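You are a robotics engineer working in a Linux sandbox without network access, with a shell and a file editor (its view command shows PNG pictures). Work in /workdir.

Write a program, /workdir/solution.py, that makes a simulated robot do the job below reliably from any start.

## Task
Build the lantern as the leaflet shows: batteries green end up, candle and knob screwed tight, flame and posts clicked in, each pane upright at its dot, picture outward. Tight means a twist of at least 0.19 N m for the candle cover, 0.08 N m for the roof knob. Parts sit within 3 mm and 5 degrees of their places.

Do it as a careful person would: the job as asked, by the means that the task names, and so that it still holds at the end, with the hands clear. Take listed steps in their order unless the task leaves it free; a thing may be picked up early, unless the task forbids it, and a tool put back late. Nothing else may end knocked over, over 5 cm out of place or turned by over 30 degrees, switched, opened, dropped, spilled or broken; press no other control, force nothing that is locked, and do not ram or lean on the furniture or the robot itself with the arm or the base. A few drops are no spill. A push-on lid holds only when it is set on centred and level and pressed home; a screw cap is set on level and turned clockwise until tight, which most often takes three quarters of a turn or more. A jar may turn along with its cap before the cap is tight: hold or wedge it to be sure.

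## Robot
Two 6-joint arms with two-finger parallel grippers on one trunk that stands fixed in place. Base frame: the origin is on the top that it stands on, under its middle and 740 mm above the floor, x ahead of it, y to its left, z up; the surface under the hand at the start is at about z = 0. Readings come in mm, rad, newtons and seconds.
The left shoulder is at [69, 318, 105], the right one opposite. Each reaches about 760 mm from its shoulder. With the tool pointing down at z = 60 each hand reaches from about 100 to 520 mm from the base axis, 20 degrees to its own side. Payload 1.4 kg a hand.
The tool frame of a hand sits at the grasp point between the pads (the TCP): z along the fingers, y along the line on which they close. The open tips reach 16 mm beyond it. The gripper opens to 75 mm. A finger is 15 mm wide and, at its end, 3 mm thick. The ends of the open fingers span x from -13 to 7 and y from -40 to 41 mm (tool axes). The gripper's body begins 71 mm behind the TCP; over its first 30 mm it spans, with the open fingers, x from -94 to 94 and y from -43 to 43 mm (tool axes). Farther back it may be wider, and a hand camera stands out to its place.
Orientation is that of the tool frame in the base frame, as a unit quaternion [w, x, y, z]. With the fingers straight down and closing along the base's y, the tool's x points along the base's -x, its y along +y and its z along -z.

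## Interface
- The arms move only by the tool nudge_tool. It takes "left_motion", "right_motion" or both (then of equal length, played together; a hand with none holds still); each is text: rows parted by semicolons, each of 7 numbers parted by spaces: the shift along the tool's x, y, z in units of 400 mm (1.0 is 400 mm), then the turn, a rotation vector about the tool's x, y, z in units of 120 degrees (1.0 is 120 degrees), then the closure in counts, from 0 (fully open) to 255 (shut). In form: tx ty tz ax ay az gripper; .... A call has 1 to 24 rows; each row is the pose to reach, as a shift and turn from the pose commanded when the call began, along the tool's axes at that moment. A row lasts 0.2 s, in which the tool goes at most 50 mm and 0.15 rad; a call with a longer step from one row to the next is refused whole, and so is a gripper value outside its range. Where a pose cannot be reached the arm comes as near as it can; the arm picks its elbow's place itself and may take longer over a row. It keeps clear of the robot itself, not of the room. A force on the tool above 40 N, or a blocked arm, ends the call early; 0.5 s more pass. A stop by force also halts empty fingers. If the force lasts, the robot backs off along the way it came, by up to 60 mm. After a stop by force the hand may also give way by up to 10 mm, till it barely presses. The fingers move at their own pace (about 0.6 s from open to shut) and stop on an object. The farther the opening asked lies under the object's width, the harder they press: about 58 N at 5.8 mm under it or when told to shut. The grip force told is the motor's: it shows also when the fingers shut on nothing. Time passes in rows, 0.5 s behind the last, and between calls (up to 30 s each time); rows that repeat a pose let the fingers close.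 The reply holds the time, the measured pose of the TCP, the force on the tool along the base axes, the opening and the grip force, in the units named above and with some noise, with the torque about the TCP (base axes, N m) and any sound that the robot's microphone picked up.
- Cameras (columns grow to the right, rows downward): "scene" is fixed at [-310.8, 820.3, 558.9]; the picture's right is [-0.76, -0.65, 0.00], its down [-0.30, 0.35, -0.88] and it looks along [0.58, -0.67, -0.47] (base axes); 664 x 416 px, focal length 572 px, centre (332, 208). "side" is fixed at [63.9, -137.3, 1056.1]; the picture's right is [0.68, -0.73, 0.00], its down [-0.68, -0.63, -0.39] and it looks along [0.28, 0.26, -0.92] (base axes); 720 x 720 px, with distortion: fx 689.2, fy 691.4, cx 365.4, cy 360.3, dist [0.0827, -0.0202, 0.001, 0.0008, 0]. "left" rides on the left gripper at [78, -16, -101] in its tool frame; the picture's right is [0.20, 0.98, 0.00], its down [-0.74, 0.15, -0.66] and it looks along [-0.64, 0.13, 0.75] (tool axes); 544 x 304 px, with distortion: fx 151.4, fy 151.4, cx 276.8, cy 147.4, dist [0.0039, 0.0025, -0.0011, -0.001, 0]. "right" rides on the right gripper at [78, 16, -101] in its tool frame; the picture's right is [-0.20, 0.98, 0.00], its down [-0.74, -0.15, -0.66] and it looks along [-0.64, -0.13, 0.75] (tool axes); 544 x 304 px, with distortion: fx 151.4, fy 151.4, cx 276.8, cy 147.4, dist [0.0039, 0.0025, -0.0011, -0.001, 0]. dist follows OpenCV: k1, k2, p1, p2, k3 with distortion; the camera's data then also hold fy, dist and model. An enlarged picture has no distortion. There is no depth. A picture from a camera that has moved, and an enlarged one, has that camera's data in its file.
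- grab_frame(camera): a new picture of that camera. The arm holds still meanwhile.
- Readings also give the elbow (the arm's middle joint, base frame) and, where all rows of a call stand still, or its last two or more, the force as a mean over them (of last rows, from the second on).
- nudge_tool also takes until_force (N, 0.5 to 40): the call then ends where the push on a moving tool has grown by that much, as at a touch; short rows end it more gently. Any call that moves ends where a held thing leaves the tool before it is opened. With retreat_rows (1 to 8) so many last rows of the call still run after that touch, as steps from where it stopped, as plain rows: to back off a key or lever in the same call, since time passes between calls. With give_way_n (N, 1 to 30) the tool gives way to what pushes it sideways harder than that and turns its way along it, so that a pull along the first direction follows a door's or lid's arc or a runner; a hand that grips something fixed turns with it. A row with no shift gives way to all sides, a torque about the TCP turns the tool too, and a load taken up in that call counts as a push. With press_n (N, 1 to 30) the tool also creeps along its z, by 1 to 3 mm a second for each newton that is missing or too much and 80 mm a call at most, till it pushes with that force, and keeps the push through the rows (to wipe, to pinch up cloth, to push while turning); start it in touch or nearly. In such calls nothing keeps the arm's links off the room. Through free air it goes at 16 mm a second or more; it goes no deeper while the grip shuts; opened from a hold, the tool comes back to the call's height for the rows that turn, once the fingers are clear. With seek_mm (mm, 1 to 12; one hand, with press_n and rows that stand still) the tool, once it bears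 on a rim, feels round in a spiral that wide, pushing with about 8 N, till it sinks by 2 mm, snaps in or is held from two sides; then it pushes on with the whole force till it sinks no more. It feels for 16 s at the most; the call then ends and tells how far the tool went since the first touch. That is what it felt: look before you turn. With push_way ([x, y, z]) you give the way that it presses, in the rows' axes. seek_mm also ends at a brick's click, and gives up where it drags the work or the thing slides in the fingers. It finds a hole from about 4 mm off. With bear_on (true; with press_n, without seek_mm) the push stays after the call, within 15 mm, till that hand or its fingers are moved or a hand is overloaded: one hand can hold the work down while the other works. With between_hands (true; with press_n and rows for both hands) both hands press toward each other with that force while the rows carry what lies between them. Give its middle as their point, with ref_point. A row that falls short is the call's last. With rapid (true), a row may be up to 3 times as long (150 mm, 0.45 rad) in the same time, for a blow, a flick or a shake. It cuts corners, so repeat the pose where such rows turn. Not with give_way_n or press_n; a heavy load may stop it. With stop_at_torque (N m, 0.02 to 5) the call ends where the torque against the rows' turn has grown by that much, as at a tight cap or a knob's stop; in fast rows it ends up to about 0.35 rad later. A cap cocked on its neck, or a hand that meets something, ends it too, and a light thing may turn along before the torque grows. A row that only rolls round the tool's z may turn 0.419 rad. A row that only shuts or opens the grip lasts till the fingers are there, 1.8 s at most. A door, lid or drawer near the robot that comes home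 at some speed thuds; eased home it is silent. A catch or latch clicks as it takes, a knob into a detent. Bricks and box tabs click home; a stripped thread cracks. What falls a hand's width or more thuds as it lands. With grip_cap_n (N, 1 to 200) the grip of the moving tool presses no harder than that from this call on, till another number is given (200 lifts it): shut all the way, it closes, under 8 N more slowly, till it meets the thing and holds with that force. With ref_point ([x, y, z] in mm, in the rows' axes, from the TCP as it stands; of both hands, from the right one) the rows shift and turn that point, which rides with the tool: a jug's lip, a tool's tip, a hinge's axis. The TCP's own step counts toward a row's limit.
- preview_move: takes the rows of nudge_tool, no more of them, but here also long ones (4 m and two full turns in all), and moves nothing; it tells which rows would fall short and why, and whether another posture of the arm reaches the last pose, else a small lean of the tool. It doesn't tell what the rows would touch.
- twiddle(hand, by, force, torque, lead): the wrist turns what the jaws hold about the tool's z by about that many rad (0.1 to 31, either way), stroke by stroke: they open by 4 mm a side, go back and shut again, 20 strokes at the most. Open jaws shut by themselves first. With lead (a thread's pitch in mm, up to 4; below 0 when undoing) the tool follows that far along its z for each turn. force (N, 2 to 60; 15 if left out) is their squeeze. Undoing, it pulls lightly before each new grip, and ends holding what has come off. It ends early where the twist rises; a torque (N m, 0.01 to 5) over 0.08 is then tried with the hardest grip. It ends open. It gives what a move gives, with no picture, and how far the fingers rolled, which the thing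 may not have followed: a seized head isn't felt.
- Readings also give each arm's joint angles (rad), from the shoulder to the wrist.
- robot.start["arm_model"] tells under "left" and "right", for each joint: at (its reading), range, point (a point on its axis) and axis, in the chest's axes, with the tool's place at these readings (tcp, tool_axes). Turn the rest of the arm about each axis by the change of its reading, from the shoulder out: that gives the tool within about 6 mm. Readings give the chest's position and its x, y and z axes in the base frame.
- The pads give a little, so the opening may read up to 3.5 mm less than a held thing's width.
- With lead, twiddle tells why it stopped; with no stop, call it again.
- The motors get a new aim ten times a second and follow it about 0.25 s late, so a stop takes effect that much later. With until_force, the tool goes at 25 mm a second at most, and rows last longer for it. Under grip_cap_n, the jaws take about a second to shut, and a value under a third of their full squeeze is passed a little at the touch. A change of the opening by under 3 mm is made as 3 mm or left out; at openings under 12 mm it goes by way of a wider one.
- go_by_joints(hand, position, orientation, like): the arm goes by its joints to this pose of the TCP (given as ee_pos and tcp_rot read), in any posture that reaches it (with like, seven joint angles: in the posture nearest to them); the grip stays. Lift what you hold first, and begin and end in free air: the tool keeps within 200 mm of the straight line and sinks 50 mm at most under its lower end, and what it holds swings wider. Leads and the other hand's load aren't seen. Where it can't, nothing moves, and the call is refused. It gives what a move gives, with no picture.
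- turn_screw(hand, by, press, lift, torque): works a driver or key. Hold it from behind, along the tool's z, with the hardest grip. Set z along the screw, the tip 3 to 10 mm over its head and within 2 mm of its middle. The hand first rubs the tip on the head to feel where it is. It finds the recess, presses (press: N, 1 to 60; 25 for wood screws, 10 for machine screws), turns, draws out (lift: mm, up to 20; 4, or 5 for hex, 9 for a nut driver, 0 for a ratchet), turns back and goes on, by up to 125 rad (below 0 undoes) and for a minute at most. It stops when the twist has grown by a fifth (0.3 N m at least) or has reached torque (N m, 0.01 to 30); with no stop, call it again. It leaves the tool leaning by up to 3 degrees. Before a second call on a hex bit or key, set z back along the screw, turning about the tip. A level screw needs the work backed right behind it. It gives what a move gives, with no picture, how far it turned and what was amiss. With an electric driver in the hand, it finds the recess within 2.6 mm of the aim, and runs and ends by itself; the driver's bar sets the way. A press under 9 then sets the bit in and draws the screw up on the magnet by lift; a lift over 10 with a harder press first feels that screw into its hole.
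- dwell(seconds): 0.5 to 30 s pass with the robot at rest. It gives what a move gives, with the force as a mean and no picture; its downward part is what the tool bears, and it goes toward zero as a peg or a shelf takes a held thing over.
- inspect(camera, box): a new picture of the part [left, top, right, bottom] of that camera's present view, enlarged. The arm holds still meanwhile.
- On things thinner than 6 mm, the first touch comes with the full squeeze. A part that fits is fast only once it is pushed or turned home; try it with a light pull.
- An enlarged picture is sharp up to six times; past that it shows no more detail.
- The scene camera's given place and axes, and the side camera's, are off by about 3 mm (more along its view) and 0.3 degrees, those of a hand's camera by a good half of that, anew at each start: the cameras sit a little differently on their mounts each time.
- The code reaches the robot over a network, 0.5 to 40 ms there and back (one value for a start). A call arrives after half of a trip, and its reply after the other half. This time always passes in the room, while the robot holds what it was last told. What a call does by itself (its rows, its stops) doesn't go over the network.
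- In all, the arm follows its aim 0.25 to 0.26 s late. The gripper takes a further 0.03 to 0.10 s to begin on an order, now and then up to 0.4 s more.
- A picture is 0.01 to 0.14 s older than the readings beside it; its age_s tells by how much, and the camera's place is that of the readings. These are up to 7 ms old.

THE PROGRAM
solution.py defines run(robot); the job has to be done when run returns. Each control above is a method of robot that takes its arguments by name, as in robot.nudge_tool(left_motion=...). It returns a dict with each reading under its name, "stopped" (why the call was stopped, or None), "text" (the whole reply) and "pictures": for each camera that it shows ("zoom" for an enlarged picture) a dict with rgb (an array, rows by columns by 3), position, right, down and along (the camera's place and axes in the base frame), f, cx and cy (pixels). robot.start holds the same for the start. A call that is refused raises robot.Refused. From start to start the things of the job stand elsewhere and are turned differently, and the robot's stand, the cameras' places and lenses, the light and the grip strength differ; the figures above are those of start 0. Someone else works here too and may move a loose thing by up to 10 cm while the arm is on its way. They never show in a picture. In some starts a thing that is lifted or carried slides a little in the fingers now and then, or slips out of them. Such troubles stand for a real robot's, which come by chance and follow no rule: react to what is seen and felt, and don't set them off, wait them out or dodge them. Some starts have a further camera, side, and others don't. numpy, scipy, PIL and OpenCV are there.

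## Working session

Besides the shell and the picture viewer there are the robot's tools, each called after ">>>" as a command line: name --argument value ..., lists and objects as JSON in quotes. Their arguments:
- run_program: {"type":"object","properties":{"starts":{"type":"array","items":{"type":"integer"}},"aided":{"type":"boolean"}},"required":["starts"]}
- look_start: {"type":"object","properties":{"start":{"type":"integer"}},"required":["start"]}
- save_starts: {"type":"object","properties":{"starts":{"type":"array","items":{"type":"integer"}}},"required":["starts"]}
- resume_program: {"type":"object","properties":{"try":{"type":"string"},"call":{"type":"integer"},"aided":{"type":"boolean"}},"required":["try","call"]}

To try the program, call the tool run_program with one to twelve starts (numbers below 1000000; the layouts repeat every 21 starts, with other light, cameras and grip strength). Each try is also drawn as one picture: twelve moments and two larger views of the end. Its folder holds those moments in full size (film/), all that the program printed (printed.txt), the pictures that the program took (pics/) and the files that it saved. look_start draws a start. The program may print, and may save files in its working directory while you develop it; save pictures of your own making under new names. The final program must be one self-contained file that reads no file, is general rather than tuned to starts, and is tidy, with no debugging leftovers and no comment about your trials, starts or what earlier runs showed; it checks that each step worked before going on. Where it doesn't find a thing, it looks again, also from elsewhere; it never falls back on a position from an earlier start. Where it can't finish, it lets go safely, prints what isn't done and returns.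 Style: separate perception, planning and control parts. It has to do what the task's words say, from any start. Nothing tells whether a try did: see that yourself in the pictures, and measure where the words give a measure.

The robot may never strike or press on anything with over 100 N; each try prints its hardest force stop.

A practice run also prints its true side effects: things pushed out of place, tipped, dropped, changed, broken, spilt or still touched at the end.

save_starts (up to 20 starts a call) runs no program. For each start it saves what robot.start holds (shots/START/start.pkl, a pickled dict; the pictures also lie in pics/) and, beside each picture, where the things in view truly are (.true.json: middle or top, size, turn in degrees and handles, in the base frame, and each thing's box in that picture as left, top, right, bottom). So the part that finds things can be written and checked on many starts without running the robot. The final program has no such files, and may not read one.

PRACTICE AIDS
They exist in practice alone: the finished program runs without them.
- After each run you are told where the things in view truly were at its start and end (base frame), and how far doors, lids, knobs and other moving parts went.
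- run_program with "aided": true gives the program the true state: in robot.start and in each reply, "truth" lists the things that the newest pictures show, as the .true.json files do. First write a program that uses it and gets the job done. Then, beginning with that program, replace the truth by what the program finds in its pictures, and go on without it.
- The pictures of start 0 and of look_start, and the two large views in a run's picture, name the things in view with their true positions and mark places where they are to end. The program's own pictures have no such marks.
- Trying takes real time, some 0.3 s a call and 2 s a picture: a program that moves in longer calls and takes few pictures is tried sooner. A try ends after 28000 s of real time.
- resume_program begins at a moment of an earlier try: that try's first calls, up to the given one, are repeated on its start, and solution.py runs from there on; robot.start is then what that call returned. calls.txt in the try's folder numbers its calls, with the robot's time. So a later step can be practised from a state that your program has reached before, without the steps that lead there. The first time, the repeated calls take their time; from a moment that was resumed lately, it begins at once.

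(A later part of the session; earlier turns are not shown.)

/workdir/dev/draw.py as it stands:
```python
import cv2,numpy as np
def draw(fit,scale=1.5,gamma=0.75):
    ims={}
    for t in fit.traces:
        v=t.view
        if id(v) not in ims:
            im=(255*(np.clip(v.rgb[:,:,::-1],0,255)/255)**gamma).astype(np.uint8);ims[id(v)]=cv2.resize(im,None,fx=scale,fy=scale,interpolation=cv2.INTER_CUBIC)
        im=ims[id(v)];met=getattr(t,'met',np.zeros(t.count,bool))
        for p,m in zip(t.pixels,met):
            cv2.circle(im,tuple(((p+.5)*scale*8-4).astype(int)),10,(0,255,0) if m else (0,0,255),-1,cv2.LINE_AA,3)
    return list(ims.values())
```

```bash
cd /workdir && wc -l src/*.py && cat dev/whole.py && cat dev/harness.py && cat dev/build.sh && cat dev/ed.py
```

```text
   161 src/a_geometry.py
   183 src/b_shape.py
   119 src/c_parts.py
   144 src/d_robot.py
   227 src/e_fit.py
   226 src/f_belief.py
   151 src/g_eyes.py
   350 src/h_find.py
   408 src/i_plan.py
   169 src/j_control.py
   405 src/k_skills.py
    90 src/l_scout.py
   137 src/m_job.py
  2770 total
import sys,traceback,time;sys.path.insert(0,'/workdir/dev')
import lib,harness
from harness import log
_complete=lib.Job.complete
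def complete(self,kind,seat):
    _complete(self,kind,seat);log(f'=== t{harness.Wrap.sim:.0f} c{harness.Wrap.calls} real{time.time()-harness.T0:.0f} cpu{time.process_time():.0f} {self.doing}')
lib.Job.complete=complete
_mend=lib.Job.mend
def mend(self,trouble,seat):
    log(''.join(traceback.format_tb(trouble.__traceback__)).count('\n')*'' + ' < '.join(f'{f.name}:{f.lineno}' for f in traceback.extract_tb(trouble.__traceback__)[::-1]))
    try: harness.checkpoint((self.belief,seat),'trouble')
    except Exception as e: log('no checkpoint',e)
    _mend(self,trouble,seat)
lib.Job.mend=mend
def run(robot):
    robot=harness.Wrap(robot)
    try: lib.run(robot)
    except Exception:
        log(traceback.format_exc());raise
    log(f'=== END t{harness.Wrap.sim:.0f} c{harness.Wrap.calls} real{time.time()-harness.T0:.0f} cpu{time.process_time():.0f}')
"""dev: logging wrappers, checkpoints"""
import os,pickle,time,sys,copy
import numpy as np,cv2
import lib
from draw import draw
np.set_printoptions(precision=2,suppress=True,linewidth=220)
LOG=open('log.txt','a');T0=time.time()
def log(*a):
    print(*a,file=LOG);LOG.flush()
class Wrap:
    calls=0;sim=0
    def __init__(s,r,n=0): s.r=r;s.start=r.start;s.Refused=r.Refused;Wrap.calls=n;s.truth=None
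    def __getattr__(s,name):
        f=getattr(s.r,name)
        def g(**k):
            Wrap.calls+=1
            out=f(**k)
            if out.get('truth'): s.truth=out['truth']
            if 'time_s' in out: Wrap.sim=out['time_s']
            if name not in('inspect','grab_frame'):
                h=k.get('hand') or ('left' if 'left_motion' in k else 'right');rows=k.get(h+'_motion','').count(';')+1
                txt=' | '.join(l for l in out['text'].split('\n') if l.strip() and not l.startswith(('stops so far','left_','right_','time_s','chest','left joints','right joints')))
                log(f"  c{Wrap.calls} t{Wrap.sim:.1f} {name} {h} rows{rows}",{a:b for a,b in k.items() if a not in('left_motion','right_motion','hand','position','orientation')} or '','pos',out[h+'_ee_pos'],'F',out[h+'_force'],'M',out[h+'_ft_torque'],'w',out[h+'_width'],out[h+'_grip_force'],'STOP '+out['stopped'] if out['stopped'] else '',txt[:400])
            return out
        return g
lib.trace=lambda *a:log('    ',*[np.array(x) if isinstance(x,tuple) else x for x in a])
KEEP=[];SAVE={'views':False,'pics':True}
_fit=lib.Eyes.fit;_study=lib.Eyes.study;N=[0];FITS=[]
def fit(self,view,things):
    f,K=_fit(self,view,things);FITS.append((f,list(things)));return f,K
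def study(self,view,things,*a,**k):
    FITS.clear();out=_study(self,view,things,*a,**k)
    if FITS:
        N[0]+=1;f,th=FITS[-1];name=f'{Wrap.calls:04d}_{N[0]:03d}'
        log(f'  v{name} {view.camera} f{view.focal[0]:.0f}',' '.join(f'{t.kind.name}:{s:.2f}' for t,s in out.items()),'n',FITS[0][0].counts,'chi %.1f'%(f.x@f.x))
        if SAVE['pics']:
            os.makedirs('dbg',exist_ok=True);ims=[draw(g,1.3)[0] for g in([FITS[0][0]])];cv2.imwrite(f'dbg/{name}.jpg',ims[0])
        if SAVE['views']:
            os.makedirs('views',exist_ok=True);f,th=FITS[0];v=copy.copy(view);v.rgb=v.rgb.astype(np.uint8)
            pickle.dump((v,[(t.kind.name,T,s,c,sc) for t,T,s,c,sc in zip(th,f.places(f.x),f.support,f.counts,f.screens(f.x))]),open(f'views/{name}.pkl','wb'))
    return out
lib.Eyes.fit=fit;lib.Eyes.study=study

# ---- checkpoints
import io
def _kinds():
    K={k.name:k for k in vars(lib).values() if isinstance(k,lib.Kind)};K.update({k.name:k for k in lib.PANES.values()})
    K.update({f'finger{s}':k for s,k in lib.FINGER_KINDS.items()});return K
class _P(pickle.Pickler):
    def persistent_id(s,o):
        if isinstance(o,lib.Kind): return next(n for n,k in s.K.items() if k is o)
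        if isinstance(o,Wrap): return '#robot'
class _U(pickle.Unpickler):
    def persistent_load(s,n): return s.robot if n=='#robot' else s.K[n]
def checkpoint(state,label):
    os.makedirs('cp',exist_ok=True)
    with open(f'cp/{Wrap.calls}.pkl','wb') as f:
        p=_P(f);p.K=_kinds();p.dump(state)
    log(f'=== CP {Wrap.calls} t{Wrap.sim:.0f} real{time.time()-T0:.0f} cpu{time.process_time():.0f} {label}')
def load(path,robot=None):
    u=_U(open(path,'rb'));u.K=_kinds();u.robot=robot;return u.load()
def resumed(robot):
    """state from dev/resume.txt ('run call') if this is a resumed try"""
    if robot.start.get('time_s',1)==0: return None
    run,call=open('/workdir/dev/resume.txt').read().split()[:2];Wrap.calls=int(call)
    log('RESUMED',run,call);return load(f'/workdir/runs/{run}/cp/{call}.pkl',robot)
_play=lib.Arms.play
def play(self,hand,aims,*a,**k):
    out=_play(self,hand,aims,*a,**k);F=lib.arm_foot(hand)
    LAG.append((hand,self.aim[hand]-self.belief.q[hand]));return out
LAG=[];lib.Arms.play=play
#!/bin/bash
cd /workdir; cat src/*.py > dev/lib.py
def sub(p,a,b,n=1):
    p='/workdir/'+p;s=open(p).read();assert a in s,(p,a);open(p,'w').write(s.replace(a,b,n))
def between(p,a,b,new):
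    """replace from the start of a up to (not including) b; b=None: to the end"""
    p='/workdir/'+p;s=open(p).read();i=s.index(a);j=len(s) if b is None else s.index(b,i+1);open(p,'w').write(s[:i]+new+s[j:])
```

```bash
cd /workdir && cat src/a_geometry.py src/c_parts.py
```

```text
"""Builds the lantern kit with a two-armed robot.

Parts of this file: geometry, models of the parts and of the robot, perception,
planning, control, and the job itself.  Lengths are in mm and angles in rad;
a pose is a 4 x 4 matrix.
"""
import itertools
import math

import cv2
import numpy as np
from scipy.sparse.csgraph import dijkstra
from scipy.spatial import ConvexHull
from scipy.spatial.distance import cdist
from scipy.spatial.transform import Rotation

# ============================================================================
# Geometry
# ============================================================================

DEG = math.pi / 180
UP = np.array([0.0, 0.0, 1.0])


def vec(*values):
    return np.array(values, float)


def unit(v):
    v = np.asarray(v, float)
    return v / (np.linalg.norm(v, axis=-1, keepdims=True) + 1e-12)


def norm(v):
    return float(np.linalg.norm(v))


def wrap(angle, period=2 * math.pi):
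    return (angle + period / 2) % period - period / 2


def pose(rotation=None, position=None):
    T = np.eye(4)
    if rotation is not None:
        T[:3, :3] = rotation
    if position is not None:
        T[:3, 3] = position
    return T


def shift(x=0.0, y=0.0, z=0.0):
    return pose(None, (x, y, z))


def turn_x(a):
    c, s = math.cos(a), math.sin(a)
    return np.array([[1, 0, 0, 0], [0, c, -s, 0], [0, s, c, 0], [0, 0, 0, 1.0]])


def turn_y(a):
    c, s = math.cos(a), math.sin(a)
    return np.array([[c, 0, s, 0], [0, 1, 0, 0], [-s, 0, c, 0], [0, 0, 0, 1.0]])


def turn_z(a):
    c, s = math.cos(a), math.sin(a)
    return np.array([[c, -s, 0, 0], [s, c, 0, 0], [0, 0, 1, 0], [0, 0, 0, 1.0]])


def inverse(T):
    return pose(T[:3, :3].T, -T[:3, :3].T @ T[:3, 3])


def apply(T, points):
    return np.asarray(points, float) @ T[:3, :3].T + T[:3, 3]


def rotation_of(rotvec):
    return cv2.Rodrigues(np.ascontiguousarray(rotvec, float))[0]


def rotvec_of(R):
    return Rotation.from_matrix(R[:3, :3]).as_rotvec()


def nudge_of(twist):
    """The pose for a shift and a rotation vector, given as six numbers."""
    return pose(rotation_of(twist[3:6]), twist[:3])


def twist_of(T):
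    return np.concatenate([T[:3, 3], rotvec_of(T)])


def yaw_of(T):
    return math.atan2(T[1, 0], T[0, 0])


def tilt_of(T):
    return math.acos(np.clip(T[2, 2], -1, 1))


def standing(x, y, z=0.0, yaw=0.0):
    return shift(x, y, z) @ turn_z(yaw)


def flattened(T):
    return standing(T[0, 3], T[1, 3], 0, yaw_of(T))


def along(axis, position=(0, 0, 0), hint=(1.0, 0.0, 0.0)):
    """A pose whose z is this axis and whose x is near the hint."""
    z = unit(axis)
    y = np.cross(z, hint)
    if norm(y) < 1e-3:
        y = np.cross(z, np.roll(hint, 1) + 0.1)
    y = unit(y)
    return pose(np.column_stack([np.cross(y, z), y, z]), position)


def blend(A, B, share):
    """The pose this share of the way from A to B."""
    R = A[:3, :3] @ rotation_of(share * rotvec_of(A[:3, :3].T @ B[:3, :3]))
    return pose(R, A[:3, 3] + share * (B[:3, 3] - A[:3, 3]))


def gap_between(A, B):
    """Distance and angle between two poses."""
    return norm(A[:3, 3] - B[:3, 3]), norm(rotvec_of(A[:3, :3].T @ B[:3, :3]))



def about(point, T):
    """The motion T carried out about this point."""
    return shift(*point) @ T @ shift(*-np.asarray(point, float))


def turn_onto(a, b):
    """The least turn that takes direction a to direction b."""
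    axis = np.cross(unit(a), unit(b))
    return pose(rotation_of(unit(axis) * math.atan2(norm(axis), unit(a) @ unit(b))))


def adjoint(T):
    """Takes a twist in the frame T to the frame that T is given in."""
    A = np.zeros((6, 6))
    A[:3, :3] = A[3:, 3:] = T[:3, :3]
    x, y, z = T[:3, 3]
    A[:3, 3:] = np.array([[0, -z, y], [z, 0, -x], [-y, x, 0]]) @ T[:3, :3]
    return A


def turns(axis, angles):
    """A stack of turns about axis 0, 1 or 2."""
    T = np.zeros((len(angles), 4, 4))
    a, b = (axis + 1) % 3, (axis + 2) % 3
    T[:, axis, axis] = T[:, 3, 3] = 1
    T[:, a, a] = T[:, b, b] = np.cos(angles)
    T[:, b, a] = np.sin(angles)
    T[:, a, b] = -T[:, b, a]
    return T


# ============================================================================
# Models: the kit
# ============================================================================

BASE_TOP, HOLDER_TOP, CELL_FLOOR = 24.0, 38.0, 24.0
POST_PITCH, CELL_PITCH, DOT_REACH = 48.0, 16.6, 61.0
SIDES = {"green": (0, -1), "blue": (1, 0), "pink": (0, 1), "yellow": (-1, 0)}
CORNERS = ((1, -1), (1, 1), (-1, 1), (-1, -1))


def base_shape():
    s = Shape().body(square(68.5, 0), square(68.5, BASE_TOP - 1.5)).body(ring(25.6, 20), ring(25.6, HOLDER_TOP - 1.2))
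    s.oblong((69.75, 69.75), [(-9, 0.3), (0, 0.3), (0, 23.9), (-9, 23.9)], ["brown"] * 3, count=(14, 14), inset=9)
    for colour, (x, y) in SIDES.items():
        s.lathe([(9, 24.3), (5, 24.3), (0, 24.3)], ["brown", colour], (x * DOT_REACH, y * DOT_REACH), 14)
    for x, y in CORNERS:
        s.oblong((5, 5), [(3, BASE_TOP), (1, BASE_TOP), (0.5, BASE_TOP - 1), (0.5, 10)], ["brown", "brown", "hollow"],
                 (x * POST_PITCH, y * POST_PITCH), (3, 3), 0.5)
    s.lathe([(30, BASE_TOP), (25.65, BASE_TOP), (25.65, HOLDER_TOP), (20, HOLDER_TOP)], ["brown", "black", "black"],
            count=36, flanks=[1])
    for x in (-1, 0, 1):
        s.lathe([(9, HOLDER_TOP), (7.45, HOLDER_TOP), (7.45, 25)], ["black", "hollow"], (x * CELL_PITCH, 0), 12)
    return s


def battery_shape(r=7.0, re=6.9, z0=0.3, zg=36.2, z1=49.5):
    s = Shape().body(ring(6.7, 0.5), ring(6.7, 49.3))
    return s.lathe([(0, z0), (re, z0), (r, 2), (r, zg), (r, 48), (re, z1), (0, z1)],
                   ["black", "black", "black", "lime", "lime", "lime"], count=18, skip=(2, 4), flanks=(2, 3))


def cover_shape(r=29.0, z0=0.0, z1=62.0):
    s = Shape().body(ring(28.8, 0.3, count=24), ring(28.8, 61.3, count=24))
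    s.lathe([(20, z0), (r, z0), (r, z1), (20, z1)], ["wax", "wax", "wax top"], count=40, flanks=[1])
    return s.lathe([(9, z1), (3.0, z1 - 0.7), (3.0, 55)], ["wax top", "wax"], count=12)


def flame_shape(rp=2.7, z0=0.0, r0=1.9, rs=3.8, zs=6.8, r1=6.2, z1=9.6, r2=6.35, z2=17.5, r3=3.8, z3=25.9, r4=0.3, z4=34.0):
    s = Shape().body(ring(3.6, 7.3), ring(6, 10), ring(6.1, 17.8), ring(0.2, 33)).body(ring(2.5, 0.3), ring(2.5, 7))
    profile = [(0, z0), (r0, z0), (rp, 1.2), (rp, zs), (rs, zs), (r1, z1), (r2, z2), (r3, z3), (r4, z4)]
    return s.lathe(profile, ["wax"] * 3 + ["orange"] * 5, count=14, flanks=(2, 4, 5, 6, 7))


def post_shape(h=8.0, top=110.0, peg=12.0, hp=5.0, rt=3.5, zt=115.0, rc=2.3, zc=116.9):
    s = Shape().body(square(7.8, 0.2), square(7.8, top - 0.3)).body(square(hp - 0.3, -peg + 0.5), square(hp - 0.3, 0))
    s.body(ring(3, top - 1, count=8), ring(3, zt, count=8))
    s.uprights((h, h), (0, top), "brown", count=16).uprights((hp, hp), (-peg + 1.5, 0), "brown", count=4)
    for x, y in CORNERS:
        s.oblong((2, 2), [(-1, top - 5), (0, top - 5), (0, top), (-1, top)], ["brown"] * 3, ((h - 2) * x, (h - 2) * y), (2, 2), skip=(1,))
    s.oblong((h, h), [(-2, 0), (0, 0), (0, 5)], ["brown"] * 2, count=(2, 2), inset=-2.5)
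    s.oblong((hp - 0.6, hp - 0.6), [(-2, -peg), (0, -peg), (0.6, -peg + 1.5)], ["brown"] * 2, count=(3, 3))
    return s.lathe([(rt, top), (rt, zt), (rc, zc), (0, zc)], ["brown"] * 3, count=10, flanks=(0, 1))


def sheet_shape(material, w=43.1, t=1.45, top=109.0):
    s = Shape().body(box_corners((0.3 - w, w - 0.3), (0.15 - t, t - 0.15), (0.2, top - 0.2)))
    s.oblong((w, t), [(-1, 0), (0, 0), (0, top), (-1, top)], [material] * 3, count=(20, 1))
    return s.uprights((w, t), (0, top), material, count=20)


def frame_shape(h=60.75, z0=0.0, z1=7.9, o=35.15, r=3.85, c=0.5):
    s = Shape()
    for k in range(4):
        s.body(apply(turn_z(k * math.pi / 2), box_corners((-60, 60), (36, 60), (1.2, 6.8))))
    s.oblong((h, h), [(-9, z0), (0, z0), (0, z1), (-9, z1)], ["brown"] * 3, count=(14, 14), inset=4)
    s.oblong((o, o), [(9, z1), (0, z1 - c), (0, z0 + c), (9, z0)], ["brown"] * 3, count=(10, 10), inset=2)
    for x, y in CORNERS:
        s.lathe([(9, z1), (r, z1 - c), (r, z0 + c), (9, z0)], ["brown", "hollow", "brown"], (x * POST_PITCH, y * POST_PITCH), 10)
    return s


def roof_shape(h=65.7, z0=6.5, z1=10.4, ha=19.0, za=41.5, hb=16.65, hb2=16.65, zb=60.0, r=2.4, zs=69.7, hp=34.0):
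    s = Shape().body(square(h - 0.5, z0 + 0.3), square(h - 0.5, z1 - 0.3), square(ha - 0.5, za - 0.5))
    s.body(box_corners((0.7 - hb, hb - 0.7), (0.7 - hb2, hb2 - 0.7), (za - 3, zb + 0.5))).body(square(hp - 0.5, 0.3), square(hp - 0.5, z0))
    s.body(ring(2.6, zb - 1, count=8), ring(2.6, zs - 0.5, count=8))
    s.oblong((h, h), [(-9, z0), (0, z0), (0, z1), (ha - h, za)], ["slate"] * 3, count=(14, 14), inset=3)
    s.oblong((hb, hb2), [(0, za), (0, zb), (-5, zb)], ["slate"] * 2, count=(5, 5), inset=2).uprights((hb - 0.4, hb2 - 0.4), (za, zb - 1), "slate", count=4)
    s.oblong((hp, hp), [(-9, 0), (0, 0), (0, z0)], ["slate"] * 2, count=(8, 8), inset=2)
    for x, y in CORNERS:
        s.line(vec(h * x, h * y, z1), vec(ha * x, ha * y, za), [(x * (za - z1), 0, h - ha), (0, y * (za - z1), h - ha)], ("slate",) * 2, 10)
    return s.lathe([(9, zb), (r, zb), (r, zs - 0.4), (0, zs - 0.4)], ["slate", "brass", "brass"], count=12, flanks=[1])


def knob_shape(r=11.4, z0=0.0, z1=12.4, r2=9.1, z2=18.2, r3=5.8, z3=22.7, z4=22.9):
    s = Shape().body(ring(r - 0.5, 0.4), ring(r - 0.5, z1), ring(r2 - 0.5, z2), ring(r3 - 0.5, z3 - 0.4))
    return s.lathe([(0, z0), (r, z0), (r, z1), (r2, z2), (r3, z3), (0.1, z4)], ["brass", "brass", "red", "red", "red"], count=20, flanks=(1, 2, 3, 4))


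def board_shape(hx, hy, top):
    s = Shape().body(box_corners((0.5 - hx, hx - 0.5), (0.5 - hy, hy - 0.5), (0, top - 0.5)))
    return s.oblong((hx, hy), [(-5, 0), (0, 0), (0, top), (-5, top)], ["wood"] * 3, count=(int(hx / 5) + 1, int(hy / 5) + 1), inset=3)


def stand_shape(hx=35.0, hy=76.0, z0=4.0, near=38.0, far=58.0):
    s = board_shape(hx, hy, z0)
    for side in (-1, 1):
        middle, half = (0, side * (near + far) / 2), (hx, (far - near) / 2)
        s.body(box_corners((0.5 - hx, hx - 0.5), (side * near, side * far), (0, 17.5))).uprights(half, (z0, 18), "wood", middle, 3)
    return s


BASE = Kind("base", base_shape())
BATTERY = Kind("battery", battery_shape(), 0, 14.0, [((0, 0, 44), 8)], (-30, -15, 0, 12, 22, 32, 42))
COVER = Kind("candle cover", cover_shape(), 0, 58.0, [((0, 0, 48), 10)], (-15, 0, 10, 20, 30, 40))
FLAME = Kind("flame", flame_shape(), 0, 12.8, [((0, 0, 15), 6.2), ((0, 0, 18.5), 6.2)],
             (-110, -90, -70, -48, -42, -20, 0, 22, 40, 70, 76, 90, 110))
POST = Kind("post", post_shape(), 4, 16.0, [((0, 0, 80), 10), ((0, 0, 98), 10)])
PANES = {colour: Kind(name + " pane", sheet_shape(colour), 1, 3.0, [((x, 0, z), 11) for x in (-6, 6) for z in (68, 78, 88)], (10, 16, 22, 28, 34, 41, 48))
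         for colour, name in (("green", "giraffe"), ("blue", "fish"), ("pink", "flower"), ("yellow", "butterfly"))}
FRAME = Kind("top frame", frame_shape(), 4, 26.0, [((x, y, 5), 8) for x in (-8, 8) for y in (-48, 48)])
ROOF = Kind("roof", roof_shape(), 4, 33.5, [((0, 0, 54), 8)])
KNOB = Kind("knob", knob_shape(), 0, 23.0, [((0, 0, 8.5), 6.5)], (-20, 0, 15, 22, 29, 36))
BAR = Kind("bar", board_shape(105, 22.5, 17), 2)
PANE_RACK = Kind("pane rack", board_shape(116, 60, 14), 2)
POST_RACK = Kind("post rack", board_shape(105, 30, 19), 2)
STAND = Kind("stand", stand_shape(), 2)
LEAFLET = Kind("leaflet", sheet_shape("paper", 210, 1, 298))
```

```bash
cd /workdir && cat src/i_plan.py
```

```text
# ============================================================================
# Planning: room to move, routes, grips and viewpoints
# ============================================================================

REST = vec(0.0, -0.75, 1.75, 1.1, 0.0, 0.0)

# Read postures of the left arm from which its camera overlooks the table; the right arm's are their mirror images.
SURVEY = np.array([(-0.4, -0.6, 1.8, 1.3, 0.3, -1.2), (-0.9, 0.1, 1.2, 1.2, 0.2, -1.7), (0.1, -0.1, 1.4, 1.3, -0.1, -1.5),
                   (0.7, 0.2, 0.7, 1.3, -0.1, -1.7), (1.4, -0.5, 2.0, 1.2, 0.8, -1.7)])


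class Room:
    """The obstacles for one arm, as now believed, with the hand at some opening and perhaps carrying something."""

    FAR = 45.0

    def __init__(self, belief, hand, opening=None, load=None, ignore=(), other=None, extra=()):
        """load is (kind, pose in the tool's frame); other holds postures of the other arm (default: as it stands)."""
        self.foot = belief.foot(hand)
        self.error = belief.joint_error(hand)
        held = belief.held(hand)
        if load is None and held is not None and held not in ignore:
            load = held.kind, held.local
        self.tool_balls = self.filled(hand, belief.opening[hand] if opening is None else opening, load)
        bodies = [(np.eye(4), solid) for solid in belief.fixtures] + list(extra)
        for thing in belief.things:
            if thing not in ignore and thing.parent not in HANDS:
                bodies += [(belief.frame(thing), solid) for solid in thing.kind.shape.solids]
        self.bodies = []
        for T, solid in bodies:
            corners = apply(T, solid.corners)
            self.bodies.append((solid.planes @ inverse(T), corners.min(0), corners.max(0)))
        mate = OTHER[hand]
        other = belief.posture(mate)[None] if other is None else np.reshape(other, (-1, 6))
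        carried = belief.held(mate)
        balls = self.filled(mate, belief.opening[mate], carried and (carried.kind, carried.local))
        centres, radii = arm_balls(belief.foot(mate), other, balls)
        self.mate = centres.reshape(-1, 3), np.tile(radii, len(other))
        if len(other):
            self.mate = self.coarse(*self.mate)

    @staticmethod
    def filled(hand, opening, load):
        balls = hand_balls(hand, opening)
        if load:
            points = apply(load[1], load[0].points)
            balls = np.vstack([np.column_stack([points, np.ones(len(points))]), balls])
        return balls

    @staticmethod
    def coarse(centres, radii):
        """Fewer, larger balls in place of the small ones."""
        small = radii < 14
        cells = np.unique(np.round(centres[small] / 24), axis=0) * 24
        return np.vstack([cells, centres[~small]]), np.concatenate([np.full(len(cells), 20.0), radii[~small]])

    def slack(self, Q):
        """How far postures stay inside the joints' ranges."""
        read = Q - self.error
        return np.nan_to_num(np.minimum(read - JOINT_LOW, JOINT_HIGH - read).min(-1), nan=-9.0)

    def clearance(self, Q, floor=1.0):
        """For a stack of postures: the least distance to anything, up to FAR; that to the table counts times floor."""
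        centres, radii = arm_balls(self.foot, np.reshape(Q, (-1, 6)), self.tool_balls)
        fixed = len(LINK_BALLS[0]) + 1
        own = len(LINK_BALLS[0]) + len(LINK_BALLS[1])
        tool = len(self.tool_balls)
        gaps = np.linalg.norm(centres[:, :tool, None] - centres[:, None, -own:], axis=-1) - radii[:tool, None] - radii[-own:]
        least = gaps.min((1, 2)) + 4
        points, radii = centres[:, :-fixed].reshape(-1, 3), np.tile(radii[:-fixed], len(centres))
        gaps = np.minimum(self.gaps(points, radii), (points[:, 2] - radii) * floor).reshape(len(centres), -1)
        gaps[:, fixed - own:] *= 3
        return np.minimum(least, gaps.min(1))

    def gaps(self, points, radii):
        """For each ball: the distance to the nearest body or to the other arm, up to FAR."""
        gaps, reach = np.full(len(points), self.FAR), radii + self.FAR
        top, bottom = points + reach[:, None], points - reach[:, None]
        extent = bottom.min(0), top.max(0)
        for planes, low, high in self.bodies:
            if (extent[0] < high).all() and (extent[1] > low).all():
                near = np.flatnonzero((bottom[:, 2] < high[2]) & (bottom[:, 0] < high[0]) & (top[:, 0] > low[0]))
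                near = near[(bottom[near, 1] < high[1]) & (top[near, 1] > low[1])]
                if len(near):
                    gaps[near] = np.minimum(gaps[near], (points[near] @ planes[:, :3].T + planes[:, 3]).max(1) - radii[near])
        others, sizes = self.mate
        near = ((others + sizes[:, None] > extent[0]) & (others - sizes[:, None] < extent[1])).all(1)
        if near.any():
            gaps = np.minimum(gaps, (cdist(points, others[near]) - sizes[near]).min(1) - radii - 10)
        return gaps


TRAVEL = vec(380, 380, 330, 230, 170, 110)


def travel(a, b):
    """About how far the hand goes between postures."""
    return np.linalg.norm((a - b) * TRAVEL, axis=-1)


def route(room, start, goal, margin=26.0):
    """Postures from start to goal whose straight joins keep clear; None if there are none."""
    ends = np.array([start, goal])
    floor = 0.36
    tight = room.clearance(ends, floor)

    def clear(Q):
        need = np.minimum(margin, (np.minimum(0.7 * tight, tight) - 1 + 0.16 * travel(Q[:, None], ends)).min(1))
        return room.clearance(Q, floor) >= need

    def joined(a, b):
        Q = np.linspace(a, b, int(travel(a, b) / 14) + 3)[1:-1]
        return clear(Q[len(Q) // 8::4]).all() and clear(Q).all()

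    if joined(start, goal):
        return ends
    rng = np.random.default_rng(0)
    lifts = [vec(0, -up, -bend, 0.6 * bend, 0, 0) for up in (0.12, 0.25, 0.45, 0.7) for bend in (-0.5 * up, 0, 0.7 * up)]
    nodes = [q + lift for q in (start, goal, (start + goal) / 2) for lift in lifts]
    nodes += [np.concatenate([q[:1], REST[1:4], q[4:]]) for q in ends]
    for spread in (0.0, 0.15, 0.35, 0.7):
        drawn = [nodes[k] + spread * rng.standard_normal(6) for k in rng.integers(len(nodes), size=50 if spread else 0)]
        drawn += [q + 0.4 * spread * rng.standard_normal(6) for q in ends for _ in range(12 if spread else 0)]
        Q = np.clip(nodes + drawn, JOINT_LOW + room.error + 0.03, JOINT_HIGH + room.error - 0.03)
        Q = np.vstack([ends, Q[clear(Q)]])
        cost, known = travel(Q[:, None], Q) + 40, set()
        for _ in range(260):
            distance, before = dijkstra(cost, indices=0, return_predecessors=True)
            if not np.isfinite(distance[1]):
                break
            path = [1]
            while path[0]:
                path.insert(0, before[path[0]])
            steps = [step for step in zip(path, path[1:]) if step not in known]
            if not steps:
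                return Q[path]
            if joined(*Q[list(steps[0])]):
                known.add(steps[0])
            else:
                cost[steps[0]] = cost[steps[0][::-1]] = 0
    return None


def grip_pose(point, bite, tilt):
    """The tool's pose in a part's frame; a positive tilt takes the camera's side down."""
    return shift(*point) @ turn_y(-tilt) @ DOWNWARD @ shift(*-pad_point(bite))


def grips_of(kind):
    """All grips of a kind, as poses of the tool in its frame, leaving out those that its symmetry gives."""
    sides = (0, math.pi) if kind.folds == 1 else (0,)
    return [turn_z(side) @ grip_pose(point, bite, tilt * DEG) for side in sides for point, bite in kind.holds for tilt in kind.tilts]


def likenesses(kind):
    """The turns about its z that leave a kind alike."""
    count = kind.folds or 24
    return turns(2, np.arange(count) * 2 * math.pi / count)


def levelled(kind, T):
    """The same pose, but with a lying round thing rolled so that its y is level."""
    return along(T[:3, 2], T[:3, 3], UP) if kind.folds == 0 and tilt_of(T) > 0.7 else T


def rate(room, tools, lift, least=1.5):
    """The cost of working at each tool pose and of coming straight down on it from so high."""
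    shape, tools = np.shape(tools)[:-2], np.reshape(tools, (-1, 4, 4))
    rise = np.zeros_like(tools)
    rise[:, 2, 3] = np.broadcast_to(lift, shape).ravel()
    stack = np.array([postures(room.foot, tools + share * rise) for share in (0, 0.5, 1)])
    slack = room.slack(stack).min(0)
    cost = np.full(len(tools), np.inf)
    able = np.flatnonzero((slack > 0.05) & (stack[:, :, 2].min(0) > 0.5))
    if len(able):
        Q = stack[0, able]
        gap = room.clearance(Q)
        free = gap > least
        if free.any():
            gap[free] = np.minimum(gap[free], room.clearance(stack[2, able[free]]))
        comfort = 3 * np.maximum(1 - slack[able] / 0.25, 0) ** 2 + 0.25 * Q[:, 4] ** 2 + 0.08 * Q[:, 5] ** 2
        comfort += 1.5 * np.maximum(1.1 - Q[:, 2], 0) ** 2 + 3 * np.maximum(1 - (gap - least) / 9, 0) ** 2
        cost[able] = np.where(gap > least, comfort, np.inf)
    return cost.reshape(shape)


VIEW_POSTURES = np.random.default_rng(2).uniform((-1.9, -1.1, 0.6, -1.35, -1.25, -1.8), (1.9, 1.3, 2.7, 1.35, 1.25, 1.8), (70000, 6))


def viewpoint(eyes, hand, points, wish, room, screens=((), ()), ignore=(), margin=30.0):
    """A posture from which a hand's camera sees the points; wish(offsets of the eye) gives the cost of each place.

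    screens holds further balls that block the view.
    """
    belief, lens = eyes.belief, eyes.lenses[hand]
    now = belief.posture(hand)
    Q = np.vstack([now, VIEW_POSTURES])
    mount = inverse(belief.frame(hand)) @ eyes.eye(hand)
    cameras = link_frames(room.foot, Q)[-1] @ mount
    middle = np.mean(points, axis=0)
    local = np.einsum("nji,nj->ni", cameras[:, :3, :3], middle - cameras[:, :3, 3])
    cost = wish(cameras[:, :3, 3] - middle) + travel(Q, now) / 900 + 0.8 * (1 - unit(local)[:, 2]) + 0.25
    cost[0] -= 0.45
    order = np.flatnonzero(lens.inside(lens.project(local), 35))
    order = order[np.argsort(cost[order])[:900]]
    own = [(inverse(mount) @ shift(0, side * FULL_OPENING / 2, 0), FINGER_KINDS[side].shape.solids, 9.0) for side in (-1, 1)]
    order = order[~hidden(local[order], own + [(inverse(mount), PALM, 12.0)])]
    things = [(belief.frame(t), t.kind.shape.solids) for t in belief.things if t.parent not in HANDS and t not in ignore]
    for point in points:
        bodies = [(shift(*-point) @ T, solids, 1.0) for T, solids in things]
        balls = np.reshape(screens[0], (-1, 3)) - point, np.asarray(screens[1], float)
        cost[order] += 3.0 / len(points) * hidden(cameras[order, :3, 3] - point, bodies, balls)
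    order = order[np.argsort(cost[order])]
    for at in range(0, len(order), 60):
        batch = order[at:at + 60]
        free = room.clearance(Q[batch]) >= margin
        if free.any():
            return Q[batch[free][0]]
    return None


class Seat:
    """Where a part belongs: its pose on a parent (None is the table), and how it is made fast there.

    mouths are the heights over that pose at which it enters an opening, the highest first;
    marks are the things that show where the seat is; twist, in N m, and pitch are for a thread.
    """

    def __init__(self, parent, local, mouths=(0.0,), marks=(), clicks=False, twist=0.0, pitch=0.0):
        self.parent, self.local, self.mouths, self.marks = parent, local, mouths, list(marks)
        self.clicks, self.twist, self.pitch = clicks, twist, pitch
        self.occupant, self.fast = None, False

    def place(self, belief):
        return belief.frame(self.parent) @ self.local


def open_for(kind):
    return min(kind.width + 18, FULL_OPENING)


def release_for(kind):
    return min(kind.width + 9, FULL_OPENING)


def hover_for(kind, T, tools):
    """How far above these tool poses the fingertips are clear of a thing at T."""
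    return np.maximum(apply(T, kind.points)[:, 2].max() - tools[..., 2, 3] + 30, 36)


def gripping(kind, T):
    """The tool's poses on a thing at T, by its likenesses and its grips."""
    level, ways = levelled(kind, T), likenesses(kind)
    return level @ (ways if level is T else ways[::len(ways) // 2])[:, None] @ np.array(grips_of(kind))


def grasp_costs(belief, hand, thing, tools):
    """The cost of coming down on a thing at these tool poses, and the opening for it: narrow only where room is short."""
    lift = hover_for(thing.kind, belief.frame(thing), tools)
    for opening in (open_for(thing.kind), release_for(thing.kind)):
        cost = rate(Room(belief, hand, opening, other=REST), tools, lift)
        if np.isfinite(cost).any():
            break
    return cost, opening


def pick_costs(belief, hand, thing):
    """For each grip of a thing: the least cost of taking it so, and that grip as the thing now stands."""
    T = belief.frame(thing)
    tools = gripping(thing.kind, T)
    cost = grasp_costs(belief, hand, thing, tools)[0]
    return cost.min(0), inverse(T) @ tools[cost.argmin(0), np.arange(cost.shape[1])]


def place_costs(room, kind, grips, places, height):
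    """For places (any leading axes), likenesses and grips: the cost of lowering the thing from that height."""
    turned = np.asarray(places)[..., None, None, :, :] @ likenesses(kind)[:, None]
    tools = turned @ np.array(grips)
    lever = tools[..., :2, 3] - tools[..., :2, :3] @ WRIST_TO_TCP - turned[..., :2, 3]
    return rate(room, tools, height + 12) + 0.6 * (lever ** 2).sum(-1) / 150 ** 2


def seat_costs(belief, hand, thing, seat):
    """For each grip of a thing: the least cost of seating it so."""
    kind = thing.kind
    room = Room(belief, hand, release_for(kind), ignore=[thing], other=REST)
    return place_costs(room, kind, grips_of(kind), seat.place(belief), seat.mouths[0]).min(0)


def plan_transfer(belief, thing, seat):
    """The best way to bring a thing to its seat in one grip: cost, hand and grip."""
    plans = []
    for hand in HANDS:
        cost, grips = pick_costs(belief, hand, thing)
        if np.isfinite(cost).any():
            cost = cost + seat_costs(belief, hand, thing, seat)
        plans.append((cost.min(), hand, grips[cost.argmin()]))
    return min(plans, key=lambda plan: plan[0])


def plan_regrip(belief, thing):
    """The best way to take hold of a thing where it is: cost, hand and grip."""
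    plans = [(cost.min(), hand, grips[cost.argmin()]) for hand in HANDS for cost, grips in [pick_costs(belief, hand, thing)]]
    return min(plans, key=lambda plan: plan[0])


def free_spots(belief, area, radius, ignore, pitch):
    """Places on the table, inside the area's outline, with a free circle of this radius."""
    low, high = area.corners.min(0), area.corners.max(0)
    spots = np.array([(x, y, 0) for x in np.arange(low[0], high[0], pitch) for y in np.arange(low[1], high[1], pitch)])
    spots = spots[area.distance(spots) <= 0]
    room = Room(belief, "left", ignore=ignore, other=REST)
    disc = np.vstack([ring(share * radius, z, count=int(share * radius / 2) + 1) for share in (0, 0.35, 0.7, 1) for z in (7, 22)])
    points = (spots[:, None] + disc).reshape(-1, 3)
    return spots[room.gaps(points, np.zeros(len(points))).reshape(len(spots), -1).min(1) > 8]


def plan_stopover(belief, thing, seat, area):
    """The best way to set a thing down elsewhere on the table so that a second grip seats it: cost, hand, grip and place."""
    kind, T = thing.kind, belief.frame(thing)
    lying = tilt_of(T) > 0.7
    attitude = turn_y(math.pi / 2) if lying else np.eye(4)
    attitude = shift(0, 0, 0.3 - apply(attitude, kind.points)[:, 2].min()) @ attitude @ shift(0, 0, -kind.middle[2] * lying)
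    spots = free_spots(belief, area, max(kind.radius, 25) + 10, [thing], 45)
    yaws = np.arange(0, 360 if lying else 360 // (kind.folds or 360), 30) * DEG
    places = np.array([standing(x, y, 0, yaw) @ attitude for x, y, _ in spots for yaw in yaws])
    if not len(places):
        return np.inf, None, None, None
    tools = np.array([gripping(kind, place) for place in places])
    firsts, onward = [], np.full(len(places), np.inf)
    for hand in HANDS:
        (taking, grips), seating = pick_costs(belief, hand, thing), seat_costs(belief, hand, thing, seat)
        useful = np.isfinite(taking) | np.isfinite(seating)
        there = np.full((len(places), len(useful)), np.inf)
        if useful.any():
            some = tools[:, ::1 + tools.shape[1] // 10, useful]
            there[:, useful] = rate(Room(belief, hand, open_for(kind), ignore=[thing], other=REST), some, 40).min(1)
        firsts.append((hand, grips, there + taking))
        onward = np.minimum(onward, (there + seating).min(1))
    plans = []
    for hand, grips, cost in firsts:
        k, g = np.unravel_index((cost + onward[:, None]).argmin(), cost.shape)
        plans.append((cost[k, g] + onward[k], hand, grips[g], places[k]))
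    return min(plans, key=lambda plan: plan[0])


def slide_path(start, goal):
    """Poses of the lantern on its way over the table: first shifted, then turned."""
    move, turn = goal[:3, 3] - start[:3, 3], wrap(yaw_of(goal) - yaw_of(start))
    shifts = [shift(*share * move) @ start for share in np.linspace(0, 1, int(norm(move) / 9) + 2)]
    return np.array(shifts + [shifts[-1] @ turn_z(a) for a in np.linspace(0, turn, int(abs(turn) / 0.08) + 2)[1:]])


def plan_lantern(belief, base, thing, seat, area):
    """The best pose to slide the lantern to so that a thing can be seated in one grip: cost and pose."""
    kind, B = thing.kind, belief.frame(base)
    parts = [t for t in belief.things if root_of(t) is base]
    spots = free_spots(belief, area, BASE.radius + 4, parts, 15)
    spots = spots[np.argsort(np.linalg.norm(spots - B[:3, 3], axis=1))]
    spots = spots[np.unique(np.round((spots - B[:3, 3]) / 45), axis=0, return_index=True)[1]]
    goals = [standing(x, y, 0, yaw_of(B) + a * DEG) for x, y, _ in spots for a in range(-165, 181, 15)]
    goals += [shift(x, y) @ B @ turn_z(a * DEG) for x in (-40, 0, 40) for y in (-40, 0, 40) for a in (-30, -15, 0, 15, 30)]
    goals = np.array([G for G in goals if norm(G[:3, 3] - B[:3, 3]) < 170])
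    effort = np.array([0.5 + d / 90 + 0.25 * a for d, a in (gap_between(B, G) for G in goals)])
    cost = np.full(len(goals), np.inf)
    for hand in HANDS:
        taking = pick_costs(belief, hand, thing)[0]
        best = [g for g in np.argsort(taking)[:16] if np.isfinite(taking[g])]
        if best:
            room = Room(belief, hand, release_for(kind), ignore=parts + [thing], other=REST)
            there = place_costs(room, kind, np.array(grips_of(kind))[best], goals @ inverse(B) @ seat.place(belief), seat.mouths[0])
            cost = np.minimum(cost, (there.min(1) + taking[best]).min(1))
    room, before, plans = Room(belief, "left", ignore=parts, other=REST), base.local, [(np.inf, None)]
    rim = np.vstack([apply(turn_z(k * math.pi / 2), [(x, 70, z) for x in range(-70, 70, 7) for z in (7, 22)]) for k in range(4)])
    for k in np.argsort(cost + effort)[:150]:
        if len(plans) > 6 or cost[k] + effort[k] >= min(plan[0] for plan in plans):
            break
        points = np.vstack([apply(T, rim) for T in slide_path(B, goals[k])])
        gaps = room.gaps(points, np.zeros(len(points))).reshape(-1, len(rim)).min(1)
        if gaps.min() >= min(9, gaps[0] - 1):
            base.local = goals[k]
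            plans.append((plan_transfer(belief, thing, seat)[0] + effort[k], goals[k]))
            base.local = before
    return min(plans, key=lambda plan: plan[0])


def plan_slide(belief, base, handles, goal):
    """The grip that slides the lantern farthest toward a pose: hand, handle, grip and the lantern's poses on the way."""
    path = slide_path(belief.frame(base), goal)
    motions = path @ inverse(path[0])
    parts = [t for t in belief.things if root_of(t) is base]
    plans = [(np.inf, None, None, None, None)]
    for hand, handle in itertools.product(HANDS, handles):
        T, opening = belief.frame(handle), open_for(handle.kind)
        tools = gripping(handle.kind, T).reshape(-1, 4, 4)
        lift = hover_for(handle.kind, T, tools)
        first = rate(Room(belief, hand, opening, other=REST), tools, lift) + 2 * (1 + tools[:, 2, 2])
        room = Room(belief, hand, opening, ignore=parts, other=REST)
        for k in np.argsort(first)[:12]:
            if np.isfinite(first[k]):
                costs = rate(room, motions @ tools[k], lift[k])
                count = int(np.argmin(np.append(costs < 4, False)))
                if count > 2:
                    cost = first[k] + costs[count - 1] + (count < len(path)) * (3 + 6 * (1 - count / len(path)))
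                    plans.append((cost, hand, handle, inverse(T) @ tools[k], path[:count]))
    return min(plans, key=lambda plan: plan[0])[1:]
```

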